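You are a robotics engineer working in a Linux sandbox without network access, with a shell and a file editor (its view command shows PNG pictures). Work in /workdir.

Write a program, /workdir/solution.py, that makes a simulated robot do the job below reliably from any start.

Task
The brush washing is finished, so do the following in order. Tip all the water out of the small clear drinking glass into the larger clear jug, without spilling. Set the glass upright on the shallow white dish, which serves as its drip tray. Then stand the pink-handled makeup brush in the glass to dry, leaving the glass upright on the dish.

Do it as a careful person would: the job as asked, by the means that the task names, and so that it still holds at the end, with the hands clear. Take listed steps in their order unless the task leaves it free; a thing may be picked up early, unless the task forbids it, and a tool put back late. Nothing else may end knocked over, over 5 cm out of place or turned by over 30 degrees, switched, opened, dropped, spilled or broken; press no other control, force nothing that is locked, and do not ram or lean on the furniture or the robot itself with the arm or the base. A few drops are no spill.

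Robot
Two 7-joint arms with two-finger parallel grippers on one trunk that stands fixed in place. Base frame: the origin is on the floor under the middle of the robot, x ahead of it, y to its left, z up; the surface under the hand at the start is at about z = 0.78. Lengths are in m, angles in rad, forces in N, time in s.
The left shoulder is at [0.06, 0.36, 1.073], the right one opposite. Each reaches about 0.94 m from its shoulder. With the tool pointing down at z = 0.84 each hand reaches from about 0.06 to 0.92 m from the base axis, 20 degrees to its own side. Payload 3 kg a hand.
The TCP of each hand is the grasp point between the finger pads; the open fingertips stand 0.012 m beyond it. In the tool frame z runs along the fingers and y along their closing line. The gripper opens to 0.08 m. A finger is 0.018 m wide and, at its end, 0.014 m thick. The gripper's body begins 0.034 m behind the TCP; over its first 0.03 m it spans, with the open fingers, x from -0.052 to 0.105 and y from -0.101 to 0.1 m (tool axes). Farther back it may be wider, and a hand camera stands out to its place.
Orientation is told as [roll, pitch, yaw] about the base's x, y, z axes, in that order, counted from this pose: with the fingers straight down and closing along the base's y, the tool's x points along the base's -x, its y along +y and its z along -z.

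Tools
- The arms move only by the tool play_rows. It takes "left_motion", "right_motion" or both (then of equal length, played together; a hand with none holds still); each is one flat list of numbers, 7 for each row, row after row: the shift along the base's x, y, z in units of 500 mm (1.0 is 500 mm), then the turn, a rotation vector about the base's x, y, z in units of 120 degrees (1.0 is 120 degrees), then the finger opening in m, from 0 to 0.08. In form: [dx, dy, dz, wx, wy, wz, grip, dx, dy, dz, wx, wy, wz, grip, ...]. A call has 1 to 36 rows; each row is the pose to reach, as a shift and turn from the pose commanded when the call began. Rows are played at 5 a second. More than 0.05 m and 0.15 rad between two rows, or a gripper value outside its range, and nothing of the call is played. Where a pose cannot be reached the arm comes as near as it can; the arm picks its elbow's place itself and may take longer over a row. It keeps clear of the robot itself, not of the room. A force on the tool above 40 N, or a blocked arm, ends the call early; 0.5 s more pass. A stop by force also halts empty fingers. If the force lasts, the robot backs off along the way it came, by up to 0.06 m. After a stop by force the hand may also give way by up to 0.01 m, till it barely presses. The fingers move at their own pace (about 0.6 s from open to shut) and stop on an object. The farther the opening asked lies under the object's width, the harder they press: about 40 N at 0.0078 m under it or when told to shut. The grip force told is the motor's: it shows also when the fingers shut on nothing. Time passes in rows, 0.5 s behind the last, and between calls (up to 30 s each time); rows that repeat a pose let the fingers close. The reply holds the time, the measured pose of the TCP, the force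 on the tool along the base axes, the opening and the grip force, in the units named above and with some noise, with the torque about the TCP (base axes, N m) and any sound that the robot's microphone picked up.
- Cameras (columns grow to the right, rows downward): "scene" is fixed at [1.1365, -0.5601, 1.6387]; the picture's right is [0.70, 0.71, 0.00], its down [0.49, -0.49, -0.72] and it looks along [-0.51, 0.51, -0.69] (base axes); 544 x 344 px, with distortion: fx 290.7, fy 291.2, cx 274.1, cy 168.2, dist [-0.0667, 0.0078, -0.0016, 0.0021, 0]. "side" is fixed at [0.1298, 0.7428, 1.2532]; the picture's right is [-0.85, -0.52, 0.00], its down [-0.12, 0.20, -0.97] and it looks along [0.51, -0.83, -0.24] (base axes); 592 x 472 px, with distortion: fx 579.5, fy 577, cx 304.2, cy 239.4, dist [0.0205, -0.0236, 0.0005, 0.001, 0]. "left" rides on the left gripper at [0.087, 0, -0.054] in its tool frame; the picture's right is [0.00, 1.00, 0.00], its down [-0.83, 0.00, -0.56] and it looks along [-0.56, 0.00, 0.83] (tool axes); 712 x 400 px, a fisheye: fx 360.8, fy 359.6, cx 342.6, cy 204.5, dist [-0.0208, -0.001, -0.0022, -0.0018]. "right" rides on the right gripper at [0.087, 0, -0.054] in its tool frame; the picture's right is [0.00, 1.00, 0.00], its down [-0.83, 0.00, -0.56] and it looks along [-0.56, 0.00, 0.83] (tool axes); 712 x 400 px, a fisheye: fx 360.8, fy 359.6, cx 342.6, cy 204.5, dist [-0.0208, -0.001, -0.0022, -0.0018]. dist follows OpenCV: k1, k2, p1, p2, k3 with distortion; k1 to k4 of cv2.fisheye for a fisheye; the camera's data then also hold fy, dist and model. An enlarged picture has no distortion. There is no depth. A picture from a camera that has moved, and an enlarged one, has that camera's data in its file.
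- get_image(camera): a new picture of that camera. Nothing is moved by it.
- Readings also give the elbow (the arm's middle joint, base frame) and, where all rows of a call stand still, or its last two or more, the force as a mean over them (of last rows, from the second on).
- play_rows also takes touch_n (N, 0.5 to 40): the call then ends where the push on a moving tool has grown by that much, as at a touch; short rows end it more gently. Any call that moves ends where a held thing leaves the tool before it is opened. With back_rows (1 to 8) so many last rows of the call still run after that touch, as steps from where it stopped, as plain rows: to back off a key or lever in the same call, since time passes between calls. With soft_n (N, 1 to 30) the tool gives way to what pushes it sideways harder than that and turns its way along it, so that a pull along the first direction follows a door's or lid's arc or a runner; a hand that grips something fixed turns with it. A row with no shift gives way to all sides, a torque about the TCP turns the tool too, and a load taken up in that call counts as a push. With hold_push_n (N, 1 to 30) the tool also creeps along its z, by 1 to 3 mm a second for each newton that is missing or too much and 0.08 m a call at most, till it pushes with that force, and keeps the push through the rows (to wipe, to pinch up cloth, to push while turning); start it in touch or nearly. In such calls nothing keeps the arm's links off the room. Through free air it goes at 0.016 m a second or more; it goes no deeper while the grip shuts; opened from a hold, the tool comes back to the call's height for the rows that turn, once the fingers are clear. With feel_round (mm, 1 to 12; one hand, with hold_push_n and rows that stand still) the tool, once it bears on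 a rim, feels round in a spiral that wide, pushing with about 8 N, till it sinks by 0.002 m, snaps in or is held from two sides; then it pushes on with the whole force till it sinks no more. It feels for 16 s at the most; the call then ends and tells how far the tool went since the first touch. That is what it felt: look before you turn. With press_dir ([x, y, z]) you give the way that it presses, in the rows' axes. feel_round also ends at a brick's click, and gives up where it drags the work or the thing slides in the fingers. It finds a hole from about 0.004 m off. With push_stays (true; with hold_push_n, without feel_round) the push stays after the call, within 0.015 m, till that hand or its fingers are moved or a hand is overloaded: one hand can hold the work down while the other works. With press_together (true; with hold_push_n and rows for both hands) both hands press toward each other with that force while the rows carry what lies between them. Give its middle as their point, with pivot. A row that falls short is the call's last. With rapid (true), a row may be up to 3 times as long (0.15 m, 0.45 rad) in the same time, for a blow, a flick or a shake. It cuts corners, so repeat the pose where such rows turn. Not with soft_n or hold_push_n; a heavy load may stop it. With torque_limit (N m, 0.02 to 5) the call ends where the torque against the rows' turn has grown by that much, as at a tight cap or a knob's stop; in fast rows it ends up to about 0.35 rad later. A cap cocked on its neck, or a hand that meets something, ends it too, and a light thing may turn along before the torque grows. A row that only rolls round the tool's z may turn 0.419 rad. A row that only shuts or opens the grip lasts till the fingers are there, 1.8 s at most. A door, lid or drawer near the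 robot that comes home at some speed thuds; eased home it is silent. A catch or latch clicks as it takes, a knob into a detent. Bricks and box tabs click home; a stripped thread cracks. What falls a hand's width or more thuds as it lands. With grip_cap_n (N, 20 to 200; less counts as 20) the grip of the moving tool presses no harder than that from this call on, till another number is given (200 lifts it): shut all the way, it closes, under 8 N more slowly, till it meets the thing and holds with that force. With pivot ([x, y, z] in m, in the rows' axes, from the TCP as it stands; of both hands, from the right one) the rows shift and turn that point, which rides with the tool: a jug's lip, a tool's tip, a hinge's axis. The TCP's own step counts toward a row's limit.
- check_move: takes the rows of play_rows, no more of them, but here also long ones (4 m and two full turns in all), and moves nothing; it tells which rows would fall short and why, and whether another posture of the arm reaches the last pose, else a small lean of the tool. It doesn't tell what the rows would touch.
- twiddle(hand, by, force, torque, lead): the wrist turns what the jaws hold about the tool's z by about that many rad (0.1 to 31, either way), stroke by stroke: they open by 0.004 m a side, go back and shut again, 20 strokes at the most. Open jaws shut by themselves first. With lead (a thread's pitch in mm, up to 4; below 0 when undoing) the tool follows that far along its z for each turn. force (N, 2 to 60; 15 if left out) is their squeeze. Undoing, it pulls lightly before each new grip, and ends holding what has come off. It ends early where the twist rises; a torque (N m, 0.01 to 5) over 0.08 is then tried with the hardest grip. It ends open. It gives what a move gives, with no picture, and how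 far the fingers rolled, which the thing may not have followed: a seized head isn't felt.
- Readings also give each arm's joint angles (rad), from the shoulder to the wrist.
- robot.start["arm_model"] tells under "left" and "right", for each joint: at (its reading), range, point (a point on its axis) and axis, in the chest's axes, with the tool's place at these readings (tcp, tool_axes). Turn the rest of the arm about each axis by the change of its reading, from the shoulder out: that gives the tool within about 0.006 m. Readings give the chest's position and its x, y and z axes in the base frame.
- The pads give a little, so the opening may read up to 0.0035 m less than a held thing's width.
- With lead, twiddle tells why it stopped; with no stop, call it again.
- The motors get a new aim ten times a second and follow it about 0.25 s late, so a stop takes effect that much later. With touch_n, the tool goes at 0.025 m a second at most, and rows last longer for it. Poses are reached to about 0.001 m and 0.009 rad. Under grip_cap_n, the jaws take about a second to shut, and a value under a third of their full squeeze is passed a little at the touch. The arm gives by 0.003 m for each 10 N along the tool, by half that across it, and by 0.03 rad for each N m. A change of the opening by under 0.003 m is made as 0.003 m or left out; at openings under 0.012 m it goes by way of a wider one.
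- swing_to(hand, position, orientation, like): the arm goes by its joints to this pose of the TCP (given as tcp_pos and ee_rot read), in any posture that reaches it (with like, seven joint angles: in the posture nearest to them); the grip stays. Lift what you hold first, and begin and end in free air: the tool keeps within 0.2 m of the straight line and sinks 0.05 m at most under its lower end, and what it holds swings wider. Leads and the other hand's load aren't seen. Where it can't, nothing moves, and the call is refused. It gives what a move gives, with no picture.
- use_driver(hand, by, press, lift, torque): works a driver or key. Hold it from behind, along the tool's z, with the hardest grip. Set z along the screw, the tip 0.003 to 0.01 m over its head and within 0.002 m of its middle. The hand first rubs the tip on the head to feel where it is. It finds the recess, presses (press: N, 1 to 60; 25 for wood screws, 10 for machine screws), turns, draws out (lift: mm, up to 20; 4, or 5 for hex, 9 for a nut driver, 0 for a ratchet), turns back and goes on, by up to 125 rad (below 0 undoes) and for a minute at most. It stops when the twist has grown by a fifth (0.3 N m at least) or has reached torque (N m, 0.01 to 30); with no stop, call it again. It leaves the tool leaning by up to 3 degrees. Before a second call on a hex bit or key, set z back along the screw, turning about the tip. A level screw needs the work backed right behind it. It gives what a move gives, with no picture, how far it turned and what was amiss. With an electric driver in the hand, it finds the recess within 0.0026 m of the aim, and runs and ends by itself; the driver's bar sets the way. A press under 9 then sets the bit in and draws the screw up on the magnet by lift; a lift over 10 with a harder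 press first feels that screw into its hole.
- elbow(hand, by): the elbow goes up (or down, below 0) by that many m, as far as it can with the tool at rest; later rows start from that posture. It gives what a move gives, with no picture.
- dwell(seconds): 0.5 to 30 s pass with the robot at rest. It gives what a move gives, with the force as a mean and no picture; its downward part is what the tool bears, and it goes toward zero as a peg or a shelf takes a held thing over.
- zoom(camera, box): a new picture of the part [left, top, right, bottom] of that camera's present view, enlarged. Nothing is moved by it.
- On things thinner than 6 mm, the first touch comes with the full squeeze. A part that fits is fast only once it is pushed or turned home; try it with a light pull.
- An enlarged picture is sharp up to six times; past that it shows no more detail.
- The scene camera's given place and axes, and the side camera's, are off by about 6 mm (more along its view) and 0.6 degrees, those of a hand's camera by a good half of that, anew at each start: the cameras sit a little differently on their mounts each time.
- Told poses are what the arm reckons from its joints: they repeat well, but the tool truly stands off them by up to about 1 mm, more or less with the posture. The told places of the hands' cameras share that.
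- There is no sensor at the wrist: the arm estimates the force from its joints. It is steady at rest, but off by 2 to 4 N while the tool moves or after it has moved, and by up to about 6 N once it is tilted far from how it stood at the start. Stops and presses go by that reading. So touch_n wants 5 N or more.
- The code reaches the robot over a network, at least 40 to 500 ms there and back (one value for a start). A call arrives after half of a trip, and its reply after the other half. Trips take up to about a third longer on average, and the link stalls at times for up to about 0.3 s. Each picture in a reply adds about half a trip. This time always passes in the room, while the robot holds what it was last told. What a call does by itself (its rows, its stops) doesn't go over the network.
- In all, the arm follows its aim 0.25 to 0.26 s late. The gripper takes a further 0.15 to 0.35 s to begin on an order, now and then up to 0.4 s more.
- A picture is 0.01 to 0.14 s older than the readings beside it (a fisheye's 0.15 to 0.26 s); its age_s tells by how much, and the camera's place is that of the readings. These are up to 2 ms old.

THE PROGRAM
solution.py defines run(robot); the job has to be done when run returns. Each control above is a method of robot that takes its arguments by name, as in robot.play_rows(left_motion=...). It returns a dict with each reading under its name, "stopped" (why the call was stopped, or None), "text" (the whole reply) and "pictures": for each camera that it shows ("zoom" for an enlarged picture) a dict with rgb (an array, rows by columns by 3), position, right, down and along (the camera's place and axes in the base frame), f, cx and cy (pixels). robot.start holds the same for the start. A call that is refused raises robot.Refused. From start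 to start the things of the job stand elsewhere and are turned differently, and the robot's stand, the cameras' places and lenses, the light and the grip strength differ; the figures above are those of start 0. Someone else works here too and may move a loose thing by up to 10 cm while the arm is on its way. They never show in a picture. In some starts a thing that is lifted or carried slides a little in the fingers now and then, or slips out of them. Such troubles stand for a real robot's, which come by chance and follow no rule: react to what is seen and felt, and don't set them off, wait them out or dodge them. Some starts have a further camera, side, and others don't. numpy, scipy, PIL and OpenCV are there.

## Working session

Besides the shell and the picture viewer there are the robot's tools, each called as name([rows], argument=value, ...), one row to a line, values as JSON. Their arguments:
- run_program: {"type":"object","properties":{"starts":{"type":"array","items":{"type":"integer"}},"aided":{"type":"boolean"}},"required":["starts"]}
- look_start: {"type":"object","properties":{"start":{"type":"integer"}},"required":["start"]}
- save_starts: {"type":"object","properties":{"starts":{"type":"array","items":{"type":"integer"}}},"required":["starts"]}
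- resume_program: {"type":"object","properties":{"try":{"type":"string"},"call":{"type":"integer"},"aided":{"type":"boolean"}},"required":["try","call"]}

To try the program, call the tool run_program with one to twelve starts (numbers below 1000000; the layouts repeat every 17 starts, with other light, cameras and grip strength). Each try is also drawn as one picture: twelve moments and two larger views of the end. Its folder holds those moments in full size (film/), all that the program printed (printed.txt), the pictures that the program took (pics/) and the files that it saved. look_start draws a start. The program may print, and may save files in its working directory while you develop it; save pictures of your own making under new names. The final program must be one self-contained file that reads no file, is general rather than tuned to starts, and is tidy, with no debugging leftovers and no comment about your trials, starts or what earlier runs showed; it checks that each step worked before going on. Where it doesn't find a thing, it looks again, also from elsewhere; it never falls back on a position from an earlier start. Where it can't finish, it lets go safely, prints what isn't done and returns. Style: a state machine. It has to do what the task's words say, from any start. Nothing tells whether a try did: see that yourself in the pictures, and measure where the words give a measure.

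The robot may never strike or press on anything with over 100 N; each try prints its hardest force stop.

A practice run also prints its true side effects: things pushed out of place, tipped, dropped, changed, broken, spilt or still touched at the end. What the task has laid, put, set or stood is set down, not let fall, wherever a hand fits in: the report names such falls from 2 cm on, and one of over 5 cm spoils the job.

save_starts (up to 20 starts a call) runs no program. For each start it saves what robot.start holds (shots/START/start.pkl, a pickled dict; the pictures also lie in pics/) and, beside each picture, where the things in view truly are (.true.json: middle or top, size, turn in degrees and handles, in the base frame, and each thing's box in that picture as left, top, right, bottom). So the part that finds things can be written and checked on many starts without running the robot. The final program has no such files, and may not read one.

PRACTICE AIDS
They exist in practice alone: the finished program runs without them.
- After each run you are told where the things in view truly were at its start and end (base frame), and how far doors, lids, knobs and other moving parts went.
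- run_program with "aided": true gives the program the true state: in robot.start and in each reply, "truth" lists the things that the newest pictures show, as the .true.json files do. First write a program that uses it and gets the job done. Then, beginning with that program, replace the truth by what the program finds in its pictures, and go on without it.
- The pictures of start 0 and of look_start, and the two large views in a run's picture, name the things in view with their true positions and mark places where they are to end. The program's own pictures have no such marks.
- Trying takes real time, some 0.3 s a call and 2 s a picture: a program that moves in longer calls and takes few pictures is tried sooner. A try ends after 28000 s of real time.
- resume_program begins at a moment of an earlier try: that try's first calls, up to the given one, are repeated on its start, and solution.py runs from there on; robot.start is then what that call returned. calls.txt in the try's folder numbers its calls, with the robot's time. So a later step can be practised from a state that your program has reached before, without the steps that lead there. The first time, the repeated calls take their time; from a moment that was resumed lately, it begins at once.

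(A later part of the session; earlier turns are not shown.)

```bash
cd /workdir; cat src/a_head.py src/e_job.py
```

```text
"""Empty the glass into the jug, set it on the dish and stand the pink brush in it.

The left hand takes the glass from the side, tips it forward over the jug and sets it on the dish.
The right hand takes the brush by its ferrule and stands it in the glass, bristles up.
Things are found by fitting their shapes to the pictures of the hand cameras.
Lengths are in m, angles in rad, places in the base frame.
"""
from collections import Counter
from enum import Enum, auto
from functools import cached_property
from typing import NamedTuple

import cv2
import numpy as np
from scipy import ndimage
from scipy.spatial.transform import Rotation

# ---------------------------------------------------------------------------------------------
# Sizes of the things
# ---------------------------------------------------------------------------------------------

TABLE = 0.78
GLASS_HEIGHT, GLASS_RIM, GLASS_FOOT, GLASS_FLOOR = 0.095, 0.039, 0.034, 0.007
JUG_HEIGHT, JUG_RIM, JUG_FOOT, JUG_HANDLE = 0.145, 0.060, 0.052, 0.095
DISH_HEIGHT, DISH_RIM, DISH_FLOOR = 0.024, 0.055, 0.008
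BRUSH_LENGTH, BRUSH_HANDLE, BRUSH_LEVEL, BRUSH_SLOPE = 0.173, 0.096, 0.010, 0.09

# ---------------------------------------------------------------------------------------------
# Geometry. A pose is a pair: position and rotation matrix (the tool's axes as columns).
# ---------------------------------------------------------------------------------------------

UP = np.array([0.0, 0.0, 1.0])
FINGERS_DOWN = np.diag([-1.0, 1.0, -1.0])
rad = np.radians


def unit(v):
    return np.asarray(v, float) / np.linalg.norm(v)


def at(place, z):
    return np.array([place[0], place[1], z])


def apart(a, b):
    """Horizontal distance of two places."""
    return float(np.hypot(a[0] - b[0], a[1] - b[1]))


def heading(yaw):
    return np.stack([np.cos(yaw), np.sin(yaw), np.zeros_like(yaw)], -1)


def bearing(way):
    return np.arctan2(way[..., 1], way[..., 0])


def aim(yaw, dip):
    """Tool axes with the fingers pointing toward yaw, dip below level, and the camera on top."""
    z = heading(yaw) * np.cos(dip) - UP * np.sin(dip)
    x = heading(yaw) * np.sin(dip) + UP * np.cos(dip)
    return np.column_stack([x, np.cross(z, x), z])


def dip_of(axes):
    return np.arctan2(-axes[2, 2], axes[2, 0])


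def turn_between(start, end):
    return Rotation.from_matrix(end @ np.swapaxes(start, -1, -2)).as_rotvec()


def raised(pose, by):
    return pose[0] + by * UP, pose[1]


def backed(pose, by):
    return pose[0] - by * pose[1][:, 2], pose[1]


def blend(a, b, shares):
    """Poses at the given shares of the straight way from pose a to pose b."""
    turns = Rotation.from_rotvec(np.outer(shares, turn_between(a[1], b[1]))).as_matrix()
    return [(a[0] + s * (b[0] - a[0]), t @ a[1]) for s, t in zip(shares, turns)]


def steps_between(a, b, step, swing):
    far = np.linalg.norm(b[0] - a[0]) / step
    return max(1, int(np.ceil(max(far, np.linalg.norm(turn_between(a[1], b[1])) / swing))))


class Hold(NamedTuple):
    """How a long thing sits in the fingers: its base (tool frame), and the hand's dip when it is upright."""
    base: np.ndarray
    dip: float
    length: float
    radius: float

    @classmethod
    def of(cls, tool, base, up, length, radius):
        up = up @ tool[1]
        return cls((base - tool[0]) @ tool[1], np.arctan2(-up[2], up[0]), length, radius)

    @property
    def up(self):
        return np.array([np.cos(self.dip), 0, -np.sin(self.dip)])

    @property
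    def top(self):
        return self.base + self.length * self.up

    @property
    def balls(self):
        along = np.linspace(self.radius, self.length - self.radius, 4)[:, None]
        return np.c_[self.base + along * self.up, np.full(4, self.radius)]

    def tool(self, base, yaw, lean):
        """Tool pose that has the thing's base at a place, leaning toward yaw."""
        axes = aim(yaw, self.dip + lean)
        return base - axes @ self.base, axes


# ---------------------------------------------------------------------------------------------
# What is known of the table
# ---------------------------------------------------------------------------------------------

THINGS = ("jug", "dish", "glass", "brush")
MOVED = 0.02  # a thing that is seen so far from its place calls for a new plan


class Scene:
    """Where the things stand. A thing has no place while it is held or has yet to be found."""

    def __init__(self):
        self.places = {}
        self.brush_way = self.handle = None
        self.clutter = np.zeros((0, 2))
        self.poured = self.glass_set = self.brush_stood = False

    def outline(self, name):
        return {"jug": JUG, "dish": DISH, "glass": EMPTY_GLASS if self.poured else FULL_GLASS}[name]

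    def find(self, view, name, around, reach):
        if name == "brush":
            return find_lying_brush(view, around, reach)
        floor = DISH_FLOOR if name == "glass" and self.glass_set else 0
        return self.outline(name).find(view, at(around, TABLE + floor), reach)

    def note(self, name, sighting):
        if name == "jug" and (name not in self.places or apart(sighting.place, self.places[name]) > MOVED):
            self.handle = None
        if name == "brush":
            self.brush_way = sighting.way
        self.places[name] = sighting.place

    def strike(self, view, name):
        if name in self.places and name != "brush":
            self.outline(name).strike(view, self.places[name])

    def confirm(self, view, *names, least=0.6):
        """Take the places of the named things anew from the picture; they have to be about where they were.

        The jug, being in the way of the arms, is followed as well whenever it shows clearly.
        """
        for name in THINGS:
            if name in names or name == "jug":
                known = self.places[name]
                sighting = self.find(view, name, known, 0.13)
                if sighting.clarity > 1 and apart(sighting.place, known) > MOVED:
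                    self.note(name, sighting)
                    raise Setback(f"the {name} is not where it was seen")
                if name in names:
                    if apart(sighting.place, known) > MOVED:
                        sighting = self.find(view, name, known, 0.01)
                    if sighting.clarity < least or apart(sighting.place, known) > MOVED:
                        del self.places[name]
                        raise Setback(f"the {name} is not to be seen")
                    self.note(name, sighting)
            self.strike(view, name)

    def note_clutter(self, views):
        """Note where other things stand; the things of the job aren't among them."""
        spots = find_clutter(views, min(place[0] for place in self.places.values()))
        own = [(self.places[name], 0.075) for name in ("jug", "dish", "glass")]
        own += [(self.places["brush"] + along * self.brush_way, 0.04) for along in np.linspace(-0.04, 0.11, 6)]
        self.clutter = spots[[all(apart(spot, place) > radius for place, radius in own) for spot in spots]]

    def posts(self, but=None):
        """Upright cylinders (x, y, radius, top) that the arms keep clear of."""
        posts = []
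        if "glass" in self.places and but != "glass":
            height = BRUSH_LENGTH if self.brush_stood else GLASS_HEIGHT
            posts.append((*self.places["glass"][:2], GLASS_RIM, self.places["glass"][2] + height))
        if "jug" in self.places:
            top = TABLE + JUG_HEIGHT
            if self.handle is None:
                posts.append((*self.places["jug"][:2], JUG_HANDLE + 0.008, top))
            else:
                posts += [(*self.places["jug"][:2], JUG_RIM + 0.015, top), (*self.handle[:2], 0.02, top)]
        return posts

    def clutter_near(self, poses):
        """Posts for the other things round the lowest of the poses, if the hand comes down among them."""
        lowest = min((pose[0] for pose in poses), key=lambda position: position[2])
        near = np.linalg.norm(self.clutter - lowest[:2], axis=1) < 0.28
        return [(*spot, 0.01, TABLE + 0.05) for spot in self.clutter[near]] if lowest[2] < TABLE + 0.2 else []


# ---------------------------------------------------------------------------------------------
# The job
# ---------------------------------------------------------------------------------------------

SURVEY_HEIGHT, FREE_HEIGHT = TABLE + 0.44, TABLE + 0.245
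SURVEY_STATIONS = [(0.5, 0.24), (0.5, -0.24), (0.33, 0.24), (0.33, -0.24), (0.55, -0.02), (0.6, 0.4), (0.6, -0.4)]
GRIP_HEIGHT = 0.055
GLASS_HOLD = Hold(np.array([0.0055, 0, -GRIP_HEIGHT]) @ aim(0.0, rad(4.5)), rad(4.5), GLASS_HEIGHT, GLASS_RIM)
BRUSH_GRIP, BRUSH_OPENING = 0.114, 0.048  # the grip is on the ferrule, so far from the handle's tip
CAMERA_PLACE, CAMERA_SLANT = np.array([0.087, 0.0, -0.054]), rad(34)  # in the tool frame
TILT_READY, TILT_DRAINED = rad(40), rad(112)
MOST_SETBACKS = 5  # in any one state


class State(Enum):
    SURVEY = auto()
    TAKE_GLASS = auto()
    POUR = auto()
    SET_GLASS = auto()
    TAKE_BRUSH = auto()
    STAND_BRUSH = auto()
    CHECK = auto()
    LAY_BRUSH_BACK = auto()
    RECOVER = auto()
    GIVE_UP = auto()
    END = auto()


def lookout(place, yaw):
    """Pose from which a hand that will come toward yaw sees the place from above."""
    return at(place, TABLE + 0.26) - 0.1 * heading(yaw), aim(yaw, rad(35))


def viewing(point, yaw, dip, distance):
    """Pose, with the fingers aimed so, that has the point in the middle of the hand's picture."""
    axes = aim(yaw, dip)
    return point - distance * aim(yaw, dip + CAMERA_SLANT)[:, 2] - axes @ CAMERA_PLACE, axes


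class Job:
    """The state machine. Each state is a method that checks its own work and returns the next state."""

    def __init__(self, robot):
        self.scene = Scene()
        self.places = self.scene.places
        readings = dict(robot.start)
        self.left, self.right = (Hand(robot, side, readings, self.scene) for side in ("left", "right"))
        self.left.other, self.right.other = self.right, self.left
        self.glass_hand, self.brush_hand = self.left, self.right
        self.setbacks = Counter()
        self.tippings = 0

    def run(self):
        state = State.SURVEY
        while state is not State.END:
            try:
                state = getattr(self, state.name.lower())()
            except Setback as setback:
                print(f"{state.name}: {setback}")
                self.setbacks[state] += 1
                state = State.RECOVER if self.setbacks[state] < MOST_SETBACKS else State.GIVE_UP

    def missing(self):
        settled = {"glass": self.glass_hand.hold, "brush": self.brush_hand.hold or self.scene.brush_stood}
        return [name for name in THINGS if name not in self.places and not settled.get(name)]

    def next_step(self):
        if self.brush_hand.hold and not self.scene.glass_set:
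            return State.LAY_BRUSH_BACK
        if self.missing():
            return State.SURVEY
        if self.glass_hand.hold:
            return State.SET_GLASS if self.scene.poured else State.POUR
        if self.scene.brush_stood:
            return State.CHECK
        if not self.scene.glass_set:
            return State.TAKE_GLASS
        return State.STAND_BRUSH if self.brush_hand.hold else State.TAKE_BRUSH

    def watch(self, hand, point, slope, distance):
        """Take the hand to where its camera looks down on the point from that arm's own side."""
        options = []
        for aside in rad(np.arange(-40, 41, 10)):
            yaw = aside - hand.sign * rad(80)
            for turned, dip in ((yaw, slope), (yaw + np.pi, np.pi - slope)):
                options.append((yaw, abs(aside), [viewing(point, turned, dip - CAMERA_SLANT, distance)]))
        hand.go_to(options)

    def watch_dish(self):
        self.watch(self.brush_hand, self.places["dish"], rad(54), 0.445)

    def watch_glass(self):
        self.watch(self.glass_hand, self.places["glass"] + 0.11 * UP, rad(38), 0.42)

    def confirm_glass_on_dish(self, view, within, least=0.6):
        self.scene.confirm(view, "dish", "glass", least=least)
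        if apart(self.places["glass"], self.places["dish"]) > within:
            self.scene.glass_set = False
            raise Setback("the glass does not stand in the middle of the dish")

    def survey(self):
        """Look down from one station after another, till all that is missing has been seen clearly."""
        best = {name: Sighting() for name in self.missing()}
        first_survey = len(best) == len(THINGS)
        views = []
        for station in SURVEY_STATIONS:
            hand = self.left if station[1] > 0 else self.right
            if hand.hold:
                continue
            hand.go_to([(None, 0, [(at(station, SURVEY_HEIGHT), aim(np.pi, rad(80)))])])
            views.append(hand.look())
            for name in THINGS:
                if name in best:
                    sighting = self.scene.find(views[-1], name, np.add(station, (0.14, 0)), 0.38)
                    if sighting.clarity > max(best[name].clarity, 0.8):
                        best[name] = sighting
                        self.scene.note(name, sighting)
                self.scene.strike(views[-1], name)
            if len(views) >= 2 and not self.setbacks[State.SURVEY] and min(s.clarity for s in best.values()) > 1:
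                break
        if self.missing():
            raise Setback(f"not found: {', '.join(self.missing())}")
        if "jug" in best:
            self.scene.handle = find_handle(views, self.places["jug"])
        if first_survey:
            self.scene.note_clutter(views[:2])
            if self.places["glass"][1] < self.places["brush"][1]:
                self.glass_hand, self.brush_hand = self.right, self.left
        return self.next_step()

    def take_glass(self):
        """Take the glass from the side, looking at it again and again on the way."""
        hand = self.glass_hand
        self.watch_dish()

        def way(yaw):
            grip = GLASS_HOLD.tool(self.places["glass"], yaw, 0)
            above, ready = lookout(self.places["glass"], yaw), backed(grip, 0.065)
            return [above, *blend(above, ready, [0.5]), ready, grip]

        # The grip has to leave the wrist a way to pour, too.
        options = [(yaw, 0.5 * abs(yaw + hand.sign * rad(40)) + 0.1 * abs(turn),
                    [*way(yaw), raised(way(yaw)[3], 0.19), *self.pouring_way(GLASS_HOLD, yaw + turn)])
                   for yaw in hand.sign * rad(np.arange(-110, 41, 10)) for turn in rad([-90, -65, -30, 0, 30, 65, 90])]
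        yaw = hand.go_to(options, "glass")
        for stage in (1, 2):
            self.scene.confirm(hand.look(), "glass")
            hand.glide(way(yaw)[stage])
        foot, grip = self.places["glass"], way(yaw)[3]
        self.scene.confirm(hand.look(), "glass")
        # From so low, the picture tells only how far to the side the glass is.
        across = grip[1][:, 1]
        grip = grip[0] + across * ((self.places["glass"] - foot) @ across), grip[1]
        self.places["glass"] = foot

        short = hand.feel(grip, 0.005, 7)
        seen = find_held_glass(hand.look(), hand.pose, GLASS_HOLD)
        if short > 0.004 or seen is None or np.linalg.norm(seen.top - GLASS_HOLD.top) > 0.012:
            hand.let_go(OPEN)
            raise Setback("the glass is not between the fingers")
        hand.take(GLASS_HOLD, 45, (0.066, 0.078))
        del self.places["glass"]
        hand.rise(FREE_HEIGHT)
        return self.next_step()

    def pouring(self, hold, yaw, tilt):
        """Tool pose that has the glass tilted with its lip over the jug, just clear of the jug's rim."""
        hand, jug = self.glass_hand, self.places["jug"]
        # Into a far jug the glass is tipped partly sideways, which keeps the wrist within reach.
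        toward = yaw - hand.sign * np.interp(apart(jug, hand.arm.shoulder), (0.74, 0.81), (0, rad(30)))
        height = TABLE + JUG_HEIGHT + max(0.016 + GLASS_HEIGHT * np.cos(tilt), 0.022)
        base = at(jug, height) - 0.01 * heading(toward) - aim(toward, tilt) @ [GLASS_HEIGHT, 0, GLASS_RIM]
        axes = aim(toward, tilt) @ aim(toward, 0).T @ aim(yaw, hold.dip)
        return base - axes @ hold.base, axes

    def pouring_way(self, hold, yaw):
        ready, *tilted = (self.pouring(hold, yaw, tilt) for tilt in (TILT_READY, rad(75), TILT_DRAINED))
        beside = at(self.places["jug"], TABLE + 0.24) - 0.16 * heading(yaw), aim(yaw, rad(35))
        return [beside, raised(ready, 0.025), ready, *tilted]

    def tilt_to(self, yaw, tilt, pace):
        hand = self.glass_hand
        now = np.arccos(UP @ hand.pose[1] @ hand.hold.up)
        tilts = np.linspace(now, tilt, 2 + int(abs(tilt - now) / pace))[1:]
        hand.play([self.pouring(hand.hold, yaw, between) for between in tilts])
        hand.expect(self.pouring(hand.hold, yaw, tilt))

    def check_hold_on_glass(self, view):
        hand = self.glass_hand
        hand.hold = find_held_glass(view, hand.pose, hand.hold) or hand.hold

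    def pour(self):
        """Tip the glass slowly past level over the jug, and see that the water has left it."""
        hand = self.glass_hand
        now = bearing(hand.pose[1][:, 2])
        options = [(now + turn, 0.1 * abs(turn), [hand.pose, *self.pouring_way(hand.hold, now + turn)])
                   for turn in rad(np.arange(-130, 131, 5))]
        yaw, _ = hand.plan(options, from_here=True)
        hand.glide(self.pouring_way(hand.hold, yaw)[0], GENTLE)
        self.scene.confirm(hand.look(), "jug")
        hand.glide(self.pouring_way(hand.hold, yaw)[1], GENTLE)
        ready, view = hand.pose, hand.look()
        self.check_hold_on_glass(view)
        self.scene.confirm(view, "jug")
        tint = water_tint(view, ready, hand.hold)
        hand.glide(self.pouring(hand.hold, yaw, TILT_READY), GENTLE)
        try:
            self.tilt_to(yaw, TILT_DRAINED, rad(2))
            hand.call("dwell", seconds=2)
        finally:
            self.tilt_to(yaw, TILT_READY, rad(4))
        hand.glide(ready)
        view = hand.look()
        self.check_hold_on_glass(view)
        self.tippings += 1
        # A tint that outlasts a second tipping is that of the glass itself.
        if self.tippings < 2 and water_tint(view, hand.pose, hand.hold) > max(tint - 0.02, 0.02):
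            raise Setback("the glass does not look empty")
        self.scene.poured = True
        hand.glide(raised(ready, 0.05))
        return State.SET_GLASS

    def set_glass(self):
        """Set the glass down in the middle of the dish, while the other hand's camera watches."""
        hand, watcher = self.glass_hand, self.brush_hand
        self.watch_dish()
        self.scene.confirm(watcher.look(), "dish")

        def way(yaw):
            # The glass comes down on its front edge, leaning enough for the heel to clear the dish's rim.
            floor = self.places["dish"] + DISH_FLOOR * UP
            wanting = DISH_HEIGHT + 0.003 - DISH_FLOOR - (HEEL - hand.hold.base) @ hand.hold.up
            lean = np.clip(wanting / (GLASS_FOOT + DISH_RIM), 0, rad(12))
            down = hand.hold.tool(floor + GLASS_FOOT * np.sin(lean) * UP, yaw, lean)
            away = backed(down, 0.065)
            return [lookout(self.places["dish"], yaw), raised(down, 0.04), down, away, raised(away, 0.17)]

        yaws = hand.sign * rad(np.arange(-110, 61, 10))
        yaw = hand.go_to([(yaw, 0.1 * abs(yaw + hand.sign * rad(10)), way(yaw)) for yaw in yaws])
        view = hand.look()
        self.check_hold_on_glass(view)
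        self.scene.confirm(view, "dish")
        hand.glide(way(yaw)[1])
        self.check_hold_on_glass(hand.look())
        self.scene.confirm(watcher.look(), "dish", least=0.4)
        hand.lower(way(yaw)[2], 0.006, 10)
        hand.let_go(OPEN)
        self.places["glass"] = self.places["dish"] + DISH_FLOOR * UP
        self.scene.glass_set = True
        hand.rise(FREE_HEIGHT)
        self.confirm_glass_on_dish(watcher.look(), 0.014)
        return self.next_step()

    def take_brush(self):
        """Take the brush by its ferrule from above, with the hand's camera over the bristles."""
        hand = self.brush_hand
        self.watch_glass()

        def way(dip):
            middle, along = self.places["brush"], self.scene.brush_way
            yaw, sight = bearing(along), middle + 0.02 * along
            height = TABLE + 0.002 + 0.012 * np.sin(dip) + 0.009 * abs(np.cos(dip))
            grip = at(middle + (BRUSH_GRIP - BRUSH_HANDLE / 2) * along, max(height, TABLE + 0.015)), aim(yaw, dip)
            return [viewing(sight, yaw, dip, 0.28), viewing(sight, yaw, dip, 0.165), raised(grip, 0.035), grip]

        dips = rad([100, 90, 80, 70])
        dip = hand.go_to([(dip, 5 * (dips[0] - dip) ** 2, way(dip)) for dip in dips])
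        for stage in (1, 2):
            self.scene.confirm(hand.look(), "brush", least=1)
            hand.opening = BRUSH_OPENING
            hand.glide(way(dip)[stage])
        grip = way(dip)[3]
        hand.feel(grip, 0.004, 7)
        tip = self.places["brush"] - BRUSH_HANDLE / 2 * self.scene.brush_way
        hold = Hold.of(hand.pose, tip, self.scene.brush_way, BRUSH_LENGTH, 0.02)
        hand.take(hold._replace(base=hold.base * [1, 0, 1]), 40, (0.012, 0.026))
        del self.places["brush"]
        hand.rise(FREE_HEIGHT)
        return State.STAND_BRUSH

    def stand_brush(self):
        """Lower the handle into the glass and let the brush lean on the rim, away from the hand."""
        hand, watcher = self.brush_hand, self.glass_hand
        self.watch_glass()
        self.confirm_glass_on_dish(watcher.look(), 0.02)

        def way(yaw):
            # The handle goes in short of the middle, so that the heel passes outside the glass.
            glass, lean = self.places["glass"], np.clip(hand.hold.dip + rad(20), rad(3), rad(12))
            position, axes = hand.hold.tool(glass + GLASS_FLOOR * UP, yaw, lean)
            short = np.clip((position + axes @ HEEL - glass) @ heading(yaw) + GLASS_RIM + 0.008, 0.012, 0.021)
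            down = at(position - short * heading(yaw), max(position[2], glass[2] + GLASS_HEIGHT + 0.022)), axes
            away = backed(down, 0.065)
            return [raised(away, 0.17), raised(down, 0.115), down, away, raised(away, 0.12)]

        outward = bearing(self.places["glass"] - hand.arm.shoulder)
        turns = rad(np.arange(-80, 81, 10))
        yaw = hand.go_to([(outward + turn, 0.2 * abs(turn), way(outward + turn)) for turn in turns], "glass")
        for stage in (1, 2):
            view = watcher.look()
            hand.hold = find_held_brush(view, hand.pose, hand.hold) or hand.hold
            self.confirm_glass_on_dish(view, 0.02)
            hand.glide(way(yaw)[1])
        hand.lower(way(yaw)[2], 0.007, 5)
        hand.let_go(BRUSH_OPENING)
        self.scene.brush_stood = True
        hand.glide(raised(hand.pose, 0.12))
        return State.CHECK

    def check(self):
        """See with both cameras that the brush stands in the glass and the glass on the dish."""
        views = [self.glass_hand.look(), self.brush_hand.look()]
        if not brush_stands(views, self.places["glass"]):
            self.scene.brush_stood = False
            raise Setback("the brush does not stand in the glass")
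        self.confirm_glass_on_dish(views[0], 0.02, least=0.4)
        print("Done: the water is in the jug, the glass on the dish and the brush in the glass.")
        return State.END

    def put_back(self, hand):
        """Set what the hand holds down where it was taken."""
        way = [raised(hand.taken_at, 0.19), hand.taken_at]
        if hand is self.brush_hand or self.scene.poured:
            hand.go_to([(None, 0, way)])
        hand.glide(way[0], GENTLE)
        hand.lower(way[1], 0.006, 7)
        hand.let_go(OPEN if hand is self.glass_hand else BRUSH_OPENING)
        hand.rise(FREE_HEIGHT)

    def lay_brush_back(self):
        self.put_back(self.brush_hand)
        return self.next_step()

    def regain(self, hand):
        """Find out whether the hand still has its load, and take it up into free air."""
        if hand.hold:
            hand.fingers(0)
            if not hand.grips:
                print(f"The {hand.side} hand has lost its load.")
                hand.hold = None
        hand.rise(FREE_HEIGHT)
        if not hand.hold and hand.opening != OPEN:
            hand.fingers(OPEN)

    def recover(self):
        self.regain(self.left)
        self.regain(self.right)
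        return self.next_step()

    def give_up(self):
        for hand in (self.left, self.right):
            try:
                self.regain(hand)
                if hand.hold:
                    self.put_back(hand)
            except Setback as setback:
                print(f"The {hand.side} hand stays where it is: {setback}")
        steps = {"emptying the glass into the jug": self.scene.poured,
                 "setting the glass on the dish": self.scene.glass_set,
                 "standing the brush in the glass": self.scene.brush_stood}
        print("Not done:", "; ".join([step for step, done in steps.items() if not done] or ["the last check"]))
        return State.END


def run(robot):
    Job(robot).run()
```

```bash
cd /workdir; cat src/b_arm.py
```

```text
# ---------------------------------------------------------------------------------------------
# Arm model and planning
# ---------------------------------------------------------------------------------------------

# Balls (x, y, z, radius in the tool frame) that cover gripper, camera and wrist.
HAND_BALLS = np.array(
    [(0, y, -0.055, 0.022) for y in (-0.082, -0.04, 0, 0.04, 0.082)]
    + [(0, y, -0.08, 0.03) for y in (-0.075, -0.03, 0.03, 0.075)]
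    + [(-0.035, 0, -0.062, 0.02), (0.087, 0, -0.054, 0.018)]
    + [(0, y, -0.125, 0.03) for y in (-0.065, 0.065)]
    + [(0, y, -0.012, 0.013) for y in (-0.05, 0.05)]
    + [(0, 0, z, 0.047) for z in (-0.14, -0.18, -0.22, -0.25)])
HEEL = np.array([-0.052, 0.0, -0.044])  # front corner of the gripper's body, opposite the camera
NO_LOAD = np.zeros((0, 4))


class Arm:
    """Kinematics of one arm, for many postures at once."""

    def __init__(self, model, chest, chest_axes):
        self.zero = np.array(model["at"])
        self.low, self.high = np.array(model["range"]).T
        self.points = chest + np.array(model["point"]) @ chest_axes
        self.axes = np.array([unit(a) for a in model["axis"]]) @ chest_axes
        self.tcp = chest + np.array(model["tcp"]) @ chest_axes
        self.tool = Rotation.from_matrix((np.array(model["tool_axes"]) @ chest_axes).T).as_matrix()
        self.skews = np.array([np.cross(np.eye(3), a) for a in self.axes])
        self.shoulder, elbow, wrist = self.points[[0, 3, 4]]
        fore = self.axes[4] * np.sign(self.axes[4] @ (wrist - elbow))
        side = self.axes[5]
        self.link_balls = [
            (2, (self.shoulder + elbow) / 2, 0.08), (3, elbow + 0.045 * self.axes[3], 0.07),
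            (3, elbow - 0.045 * self.axes[3], 0.07), (3, wrist - 0.33 * fore, 0.07),
            (4, wrist - 0.24 * fore, 0.062), (4, wrist - 0.16 * fore + 0.05 * side, 0.045),
            (4, wrist - 0.09 * fore + 0.08 * side, 0.04), (4, wrist + 0.08 * side, 0.052),
            (4, wrist, 0.056)]

    def frames(self, q):
        """How each link is turned and shifted from the model's posture."""
        change = np.atleast_2d(q) - self.zero
        turn, shift = np.tile(np.eye(3), (len(change), 1, 1)), np.zeros((len(change), 3))
        turns, shifts = [], []
        for angle, skew, point in zip(change.T[..., None, None], self.skews, self.points):
            joint = np.eye(3) + np.sin(angle) * skew + (1 - np.cos(angle)) * (skew @ skew)
            shift = shift + np.einsum("nij,nj->ni", turn, point - joint @ point)
            turn = turn @ joint
            turns.append(turn)
            shifts.append(shift)
        return np.stack(turns, 1), np.stack(shifts, 1)

    def forward(self, q):
        """Tool positions, tool axes and Jacobians."""
        turns, shifts = self.frames(q)
        tcp = turns[:, 6] @ self.tcp + shifts[:, 6]
        axes = np.einsum("nkij,kj->nki", turns, self.axes)
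        points = np.einsum("nkij,kj->nki", turns, self.points) + shifts
        jacobian = np.concatenate([np.cross(axes, tcp[:, None] - points), axes], 2)
        return tcp, turns[:, 6] @ self.tool, jacobian.transpose(0, 2, 1)

    def pose(self, q):
        position, axes, _ = self.forward(q)
        return position[0], axes[0]

    def solve(self, q, position, axes, rounds):
        """Postures near q that reach the poses by least joint motion, and by how much they miss."""
        q = np.array(np.atleast_2d(q), float)
        low, high = self.low + 0.03, self.high - 0.03
        weight = np.array([1, 1, 1, 0.3, 0.3, 0.3])
        for left in range(rounds, -1, -1):
            now, now_axes, jacobian = self.forward(q)
            miss = np.c_[position - now, turn_between(now_axes, axes)] * weight
            if not left:
                return q, np.linalg.norm(miss, axis=1)
            free = np.ones(q.shape, bool)
            for _ in range(2):
                j = jacobian * weight[:, None] * free[:, None]
                jt = j.transpose(0, 2, 1)
                step = (jt @ np.linalg.solve(j @ jt + 1e-4 * np.eye(6), miss[..., None]))[..., 0]
                free &= ~(((q <= low) & (step < 0)) | ((q >= high) & (step > 0)))
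            step *= np.minimum(1, 0.4 / (np.abs(step).max(1, keepdims=True) + 1e-9))
            q = np.clip(q + step, low, high)

    def balls(self, q, load=NO_LOAD):
        """Centres and radii of the balls that cover the links, then the hand and its load."""
        tool_balls = [(6, self.tcp + self.tool @ b[:3], b[3]) for b in np.r_[HAND_BALLS, load]]
        links, centres, radii = map(np.array, zip(*self.link_balls, *tool_balls))
        turns, shifts = self.frames(q)
        return np.einsum("nkij,kj->nki", turns[:, links], centres) + shifts[:, links], radii


def gap_to_post(centres, radii, post):
    """Least distance of each set of balls from an upright cylinder (x, y, radius, top)."""
    out = np.hypot(centres[..., 0] - post[0], centres[..., 1] - post[1]) - post[2]
    over = centres[..., 2] - post[3]
    gap = np.hypot(np.maximum(out, 0), np.maximum(over, 0)) + np.minimum(np.maximum(out, over), 0)
    return (gap - radii).min(-1)


class Planner:
    """Chooses among ways to do a step, for one arm, with the other arm where it is now."""

    def __init__(self, arm, q, other, other_q, posts, clutter):
        self.arm, self.q, self.posts, self.clutter = arm, q, posts, clutter
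        self.bases = [(*a.shoulder[:2], 0.11, a.shoulder[2] + 0.08) for a in (arm, other)]
        centres, self.other_radii = other.balls(other_q)
        self.other_centres = centres[0]

    def room(self, q, load=NO_LOAD):
        """Least clearance of each posture from the table, the things and the robot."""
        centres, radii = self.arm.balls(q, load)
        links = len(self.arm.link_balls)
        gaps = [(centres[:, :links, 2] - radii[:links]).min(1) - TABLE]
        gaps += [gap_to_post(centres, radii, post) for post in self.posts]
        # The heights of the clutter are guessed, so it weighs against a way but never rules it out.
        gaps += [np.maximum(gap_to_post(centres, radii, post), -0.015) for post in self.clutter]
        gaps += [gap_to_post(centres[:, 5:], radii[5:], base) - 0.02 for base in self.bases]
        between = np.linalg.norm(centres[:, :, None] - self.other_centres, axis=-1)
        gaps.append((between - radii[:, None] - self.other_radii).min((1, 2)) - 0.04)
        return np.min(gaps, 0)

    def choose(self, options, from_here):
        """Pick the best of the options (label, cost, key poses).

        The arm follows the key poses in straight lines, from its present posture or from any.
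        Returns the label and the posture at the first key pose, or None if nothing is feasible.
        """
        arm = self.arm
        ways = [way if from_here else way[::-1] for _, _, way in options]
        paths = [[way[0]] for way in ways]
        for k in range(len(ways[0]) - 1):
            n = max(steps_between(way[k], way[k + 1], 0.05, 0.2) for way in ways)
            for path, way in zip(paths, ways):
                path += blend(way[k], way[k + 1], np.arange(1, n + 1) / n)
        places = np.array([[pose[0] for pose in path] for path in paths])
        axes = np.array([[pose[1] for pose in path] for path in paths])

        seeds = self.q[None]
        if not from_here:
            count = max(30, 600 // len(options))
            spread = np.random.default_rng(0).uniform(arm.low, arm.high, (count, 7))
            seeds = np.r_[seeds, spread * [0.5, 0.7, 0.4, 1, 1, 1, 1]]
        which = np.repeat(np.arange(len(options)), len(seeds))
        q = np.tile(seeds, (len(options), 1))
        room, slack, elbow = np.full((3, len(q)), np.inf)
        for k in range(places.shape[1]):
            q, miss = arm.solve(q, places[which, k], axes[which, k], 3 if k else 30)
            good = miss < 0.002
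            if not good.any():
                return None
            q, which, room, slack, elbow = (a[good] for a in (q, which, room, slack, elbow))
            room = np.minimum(room, self.room(q))
            stretch = q[:, 3:4] - 0.45
            slack = np.minimum(slack, np.c_[q - arm.low, arm.high - q, stretch].min(1))
            elbow = np.minimum(elbow, arm.balls(q)[0][:, 1:3, 2].mean(1) - arm.shoulder[2])

        cost = np.array([option[1] for option in options])[which]
        cost = cost + 40 * np.maximum(0.04 - room, 0) + 60 * np.maximum(0.005 - room, 0)
        cost += 2 * np.maximum(0.35 - slack, 0) + 4 * np.maximum(0.17 - elbow, 0)
        if not from_here:
            cost += 0.05 * np.abs(q - self.q).sum(1) + 0.15 * np.abs(q[:, 2])
        cost[room < -0.02] = np.inf
        best = int(np.argmin(cost))
        self.report = (cost[best], room[best], slack[best], elbow[best])  #DEV
        if not np.isfinite(cost[best]):
            return None
        return options[which[best]][0], self.q if from_here else q[best]

    def route(self, goal, load):
        """Postures that lead to the goal by the joints, lifted where the way would hang low."""
        hops = int(np.ceil(np.abs(goal - self.q).max() / 1.3))
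        best_room, best_stops = -np.inf, None
        for lift in (0.0, 0.06, 0.12, 0.2, 0.3):
            stops = np.linspace(self.q, goal, max(hops, 3 if lift else 1) + 1)
            if lift:
                places, axes, _ = self.arm.forward(stops[1:-1])
                stops[1:-1] = self.arm.solve(stops[1:-1], places + lift * UP, axes, 20)[0]
            way = np.concatenate([np.linspace(a, b, 12) for a, b in zip(stops, stops[1:])])
            centres, radii = self.arm.balls(way, load)
            height = (centres[..., 2] - radii).min(1) - TABLE - JUG_HEIGHT
            room = np.minimum(height, self.room(way, load))
            if room.min() > best_room + 0.005:
                best_room, best_stops = room.min(), stops[1:]
            if best_room > min(0.04, room[0] - 0.01, room[-1] - 0.01):
                break
        return best_stops


# ---------------------------------------------------------------------------------------------
# Moving and sensing
# ---------------------------------------------------------------------------------------------

OPEN = 0.08
GENTLE = 0.018  # length of a row with water in the glass


class Setback(Exception):
    """A step did not work out as planned."""


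class Hand:
    """One arm with its gripper and camera. Both hands share the newest readings and the scene."""

    def __init__(self, robot, side, readings, scene):
        self.robot, self.side, self.readings, self.scene = robot, side, readings, scene
        self.arm = Arm(robot.start["arm_model"][side], np.array(robot.start["chest position"]),
                       np.array(robot.start["chest axes"]))
        self.sign = 1 if side == "left" else -1
        self.other = None
        self.opening = OPEN
        self.hold = self.taken_at = None
        self.mount_errors = []

    def call(self, control, **arguments):
        try:
            reply = getattr(self.robot, control)(**arguments)
        except self.robot.Refused as refusal:
            raise Setback(f"{control} was refused: {refusal}") from None
        self.readings.update(reply)
        return reply

    def read(self, name):
        return np.array(self.readings[f"{self.side}_{name}"], float)

    @property
    def pose(self):
        return self.read("tcp_pos"), Rotation.from_euler("xyz", self.read("ee_rot")).as_matrix() @ FINGERS_DOWN

    def look(self):
        picture = self.call("get_image", camera=self.side)["pictures"][self.side]
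        if self.opening == OPEN and len(self.mount_errors) < 4:
            self.mount_errors.append(mount_error(View(picture, 0), self.pose))
        return View(picture, self.pose[1] @ np.median(self.mount_errors, 0))

    def planner(self, posts=(), clutter=()):
        return Planner(self.arm, self.read("joint angles"), self.other.arm, self.other.read("joint angles"),
                       posts, clutter)

    def plan(self, options, target=None, from_here=False):
        """Label and first posture of the best option. Only the thing named as target may be touched."""
        planner = self.planner(self.scene.posts(but=target), self.scene.clutter_near(options[0][2]))
        choice = planner.choose(options, from_here)
        if choice is None:
            raise Setback(f"the {self.side} arm has no free way")
        return choice

    def go_to(self, options, target=None):
        """Go by the joints, through free air, to the first pose of the best option. Returns its label."""
        label, posture = self.plan(options, target)
        if np.abs(posture - self.read("joint angles")).max() < 0.1:
            self.glide(self.arm.pose(posture))
            return label
        for stop in self.planner(self.scene.posts()).route(posture, self.hold.balls if self.hold else NO_LOAD):
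            self.swing(stop)
        return label

    def swing(self, posture, halvings=3):
        """Swing to the posture, in shorter stages if the robot finds no way in one."""
        position, axes = self.arm.pose(posture)
        angles = Rotation.from_matrix(axes @ FINGERS_DOWN).as_euler("xyz")
        try:
            self.call("swing_to", hand=self.side, position=position.tolist(), orientation=angles.tolist(),
                      like=posture.tolist())
        except Setback:
            if not halvings:
                raise
            self.swing((self.read("joint angles") + posture) / 2, halvings - 1)
            self.swing(posture, halvings - 1)
        self.expect((position, axes))

    def play(self, poses, **options):
        """Play the poses as rows. Tells whether they ran to their end."""
        for first in range(0, len(poses), 36):
            here, axes = self.pose
            rows = [np.r_[(p - here) / 0.5, turn_between(axes, r) / rad(120), self.opening]
                    for p, r in poses[first:first + 36]]
            motion = {f"{self.side}_motion": np.concatenate(rows).tolist()}
            if self.call("play_rows", **motion, **options)["stopped"]:
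                return False
        return True

    def expect(self, goal, within=0.01):
        if self.readings["stopped"]:
            raise Setback(self.readings["stopped"])
        if steps_between(self.pose, goal, within, 6 * within) > 1:
            raise Setback(f"the {self.side} hand fell short of its goal")

    def glide(self, goal, step=0.025, within=0.01):
        """Go to the pose in a straight line, easing in and out."""
        n = steps_between(self.pose, goal, step, 3.4 * step)
        self.play(blend(self.pose, goal, (1 - np.cos(np.pi * np.arange(1, n + 1) / n)) / 2))
        self.expect(goal, within)

    def feel(self, goal, step, force):
        """Go slowly toward the pose until something is touched. Tells how much of the way is left."""
        n = steps_between(self.pose, goal, step, 0.05)
        self.play(blend(self.pose, goal, np.arange(1, n + 1) / n), touch_n=force)
        return float(np.linalg.norm(self.pose[0] - goal[0]))

    def rise(self, height):
        position, axes = self.pose
        if position[2] < height - 0.01:
            self.glide((at(position, height), axes), GENTLE, 0.04)

    def fingers(self, opening, **options):
        self.opening = opening
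        self.play([self.pose] * 2, **options)

    @property
    def grips(self):
        """Whether something is between the shut fingers."""
        return self.read("grip_width") > 0.005 and self.read("grip_force") > 5

    def take(self, hold, force, widths):
        """Shut the fingers on a thing that is as wide as expected, or let go of it again."""
        opening = self.opening
        self.fingers(0, grip_cap_n=force)
        if not (self.grips and widths[0] < self.read("grip_width") < widths[1]):
            self.let_go(opening)
            raise Setback(f"the {self.side} hand got no proper grip")
        self.hold, self.taken_at = hold, self.pose

    def lower(self, goal, past, force):
        """Let the held thing down till it bears, at most so far past the goal."""
        self.feel(raised(goal, 0.012), 0.005, 10)
        if self.feel(raised(goal, -past), 0.0015, force) > past + 0.004 and self.grips:
            self.feel(raised(goal, -past), 0.001, force)
        if not self.grips or self.pose[0][2] > goal[0][2] + 0.012:
            raise Setback(f"the {self.side} hand's load did not come down on its place")

    def let_go(self, opening):
        self.fingers(opening)
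        self.hold = None
        self.glide(backed(self.pose, 0.065), 0.012)
```

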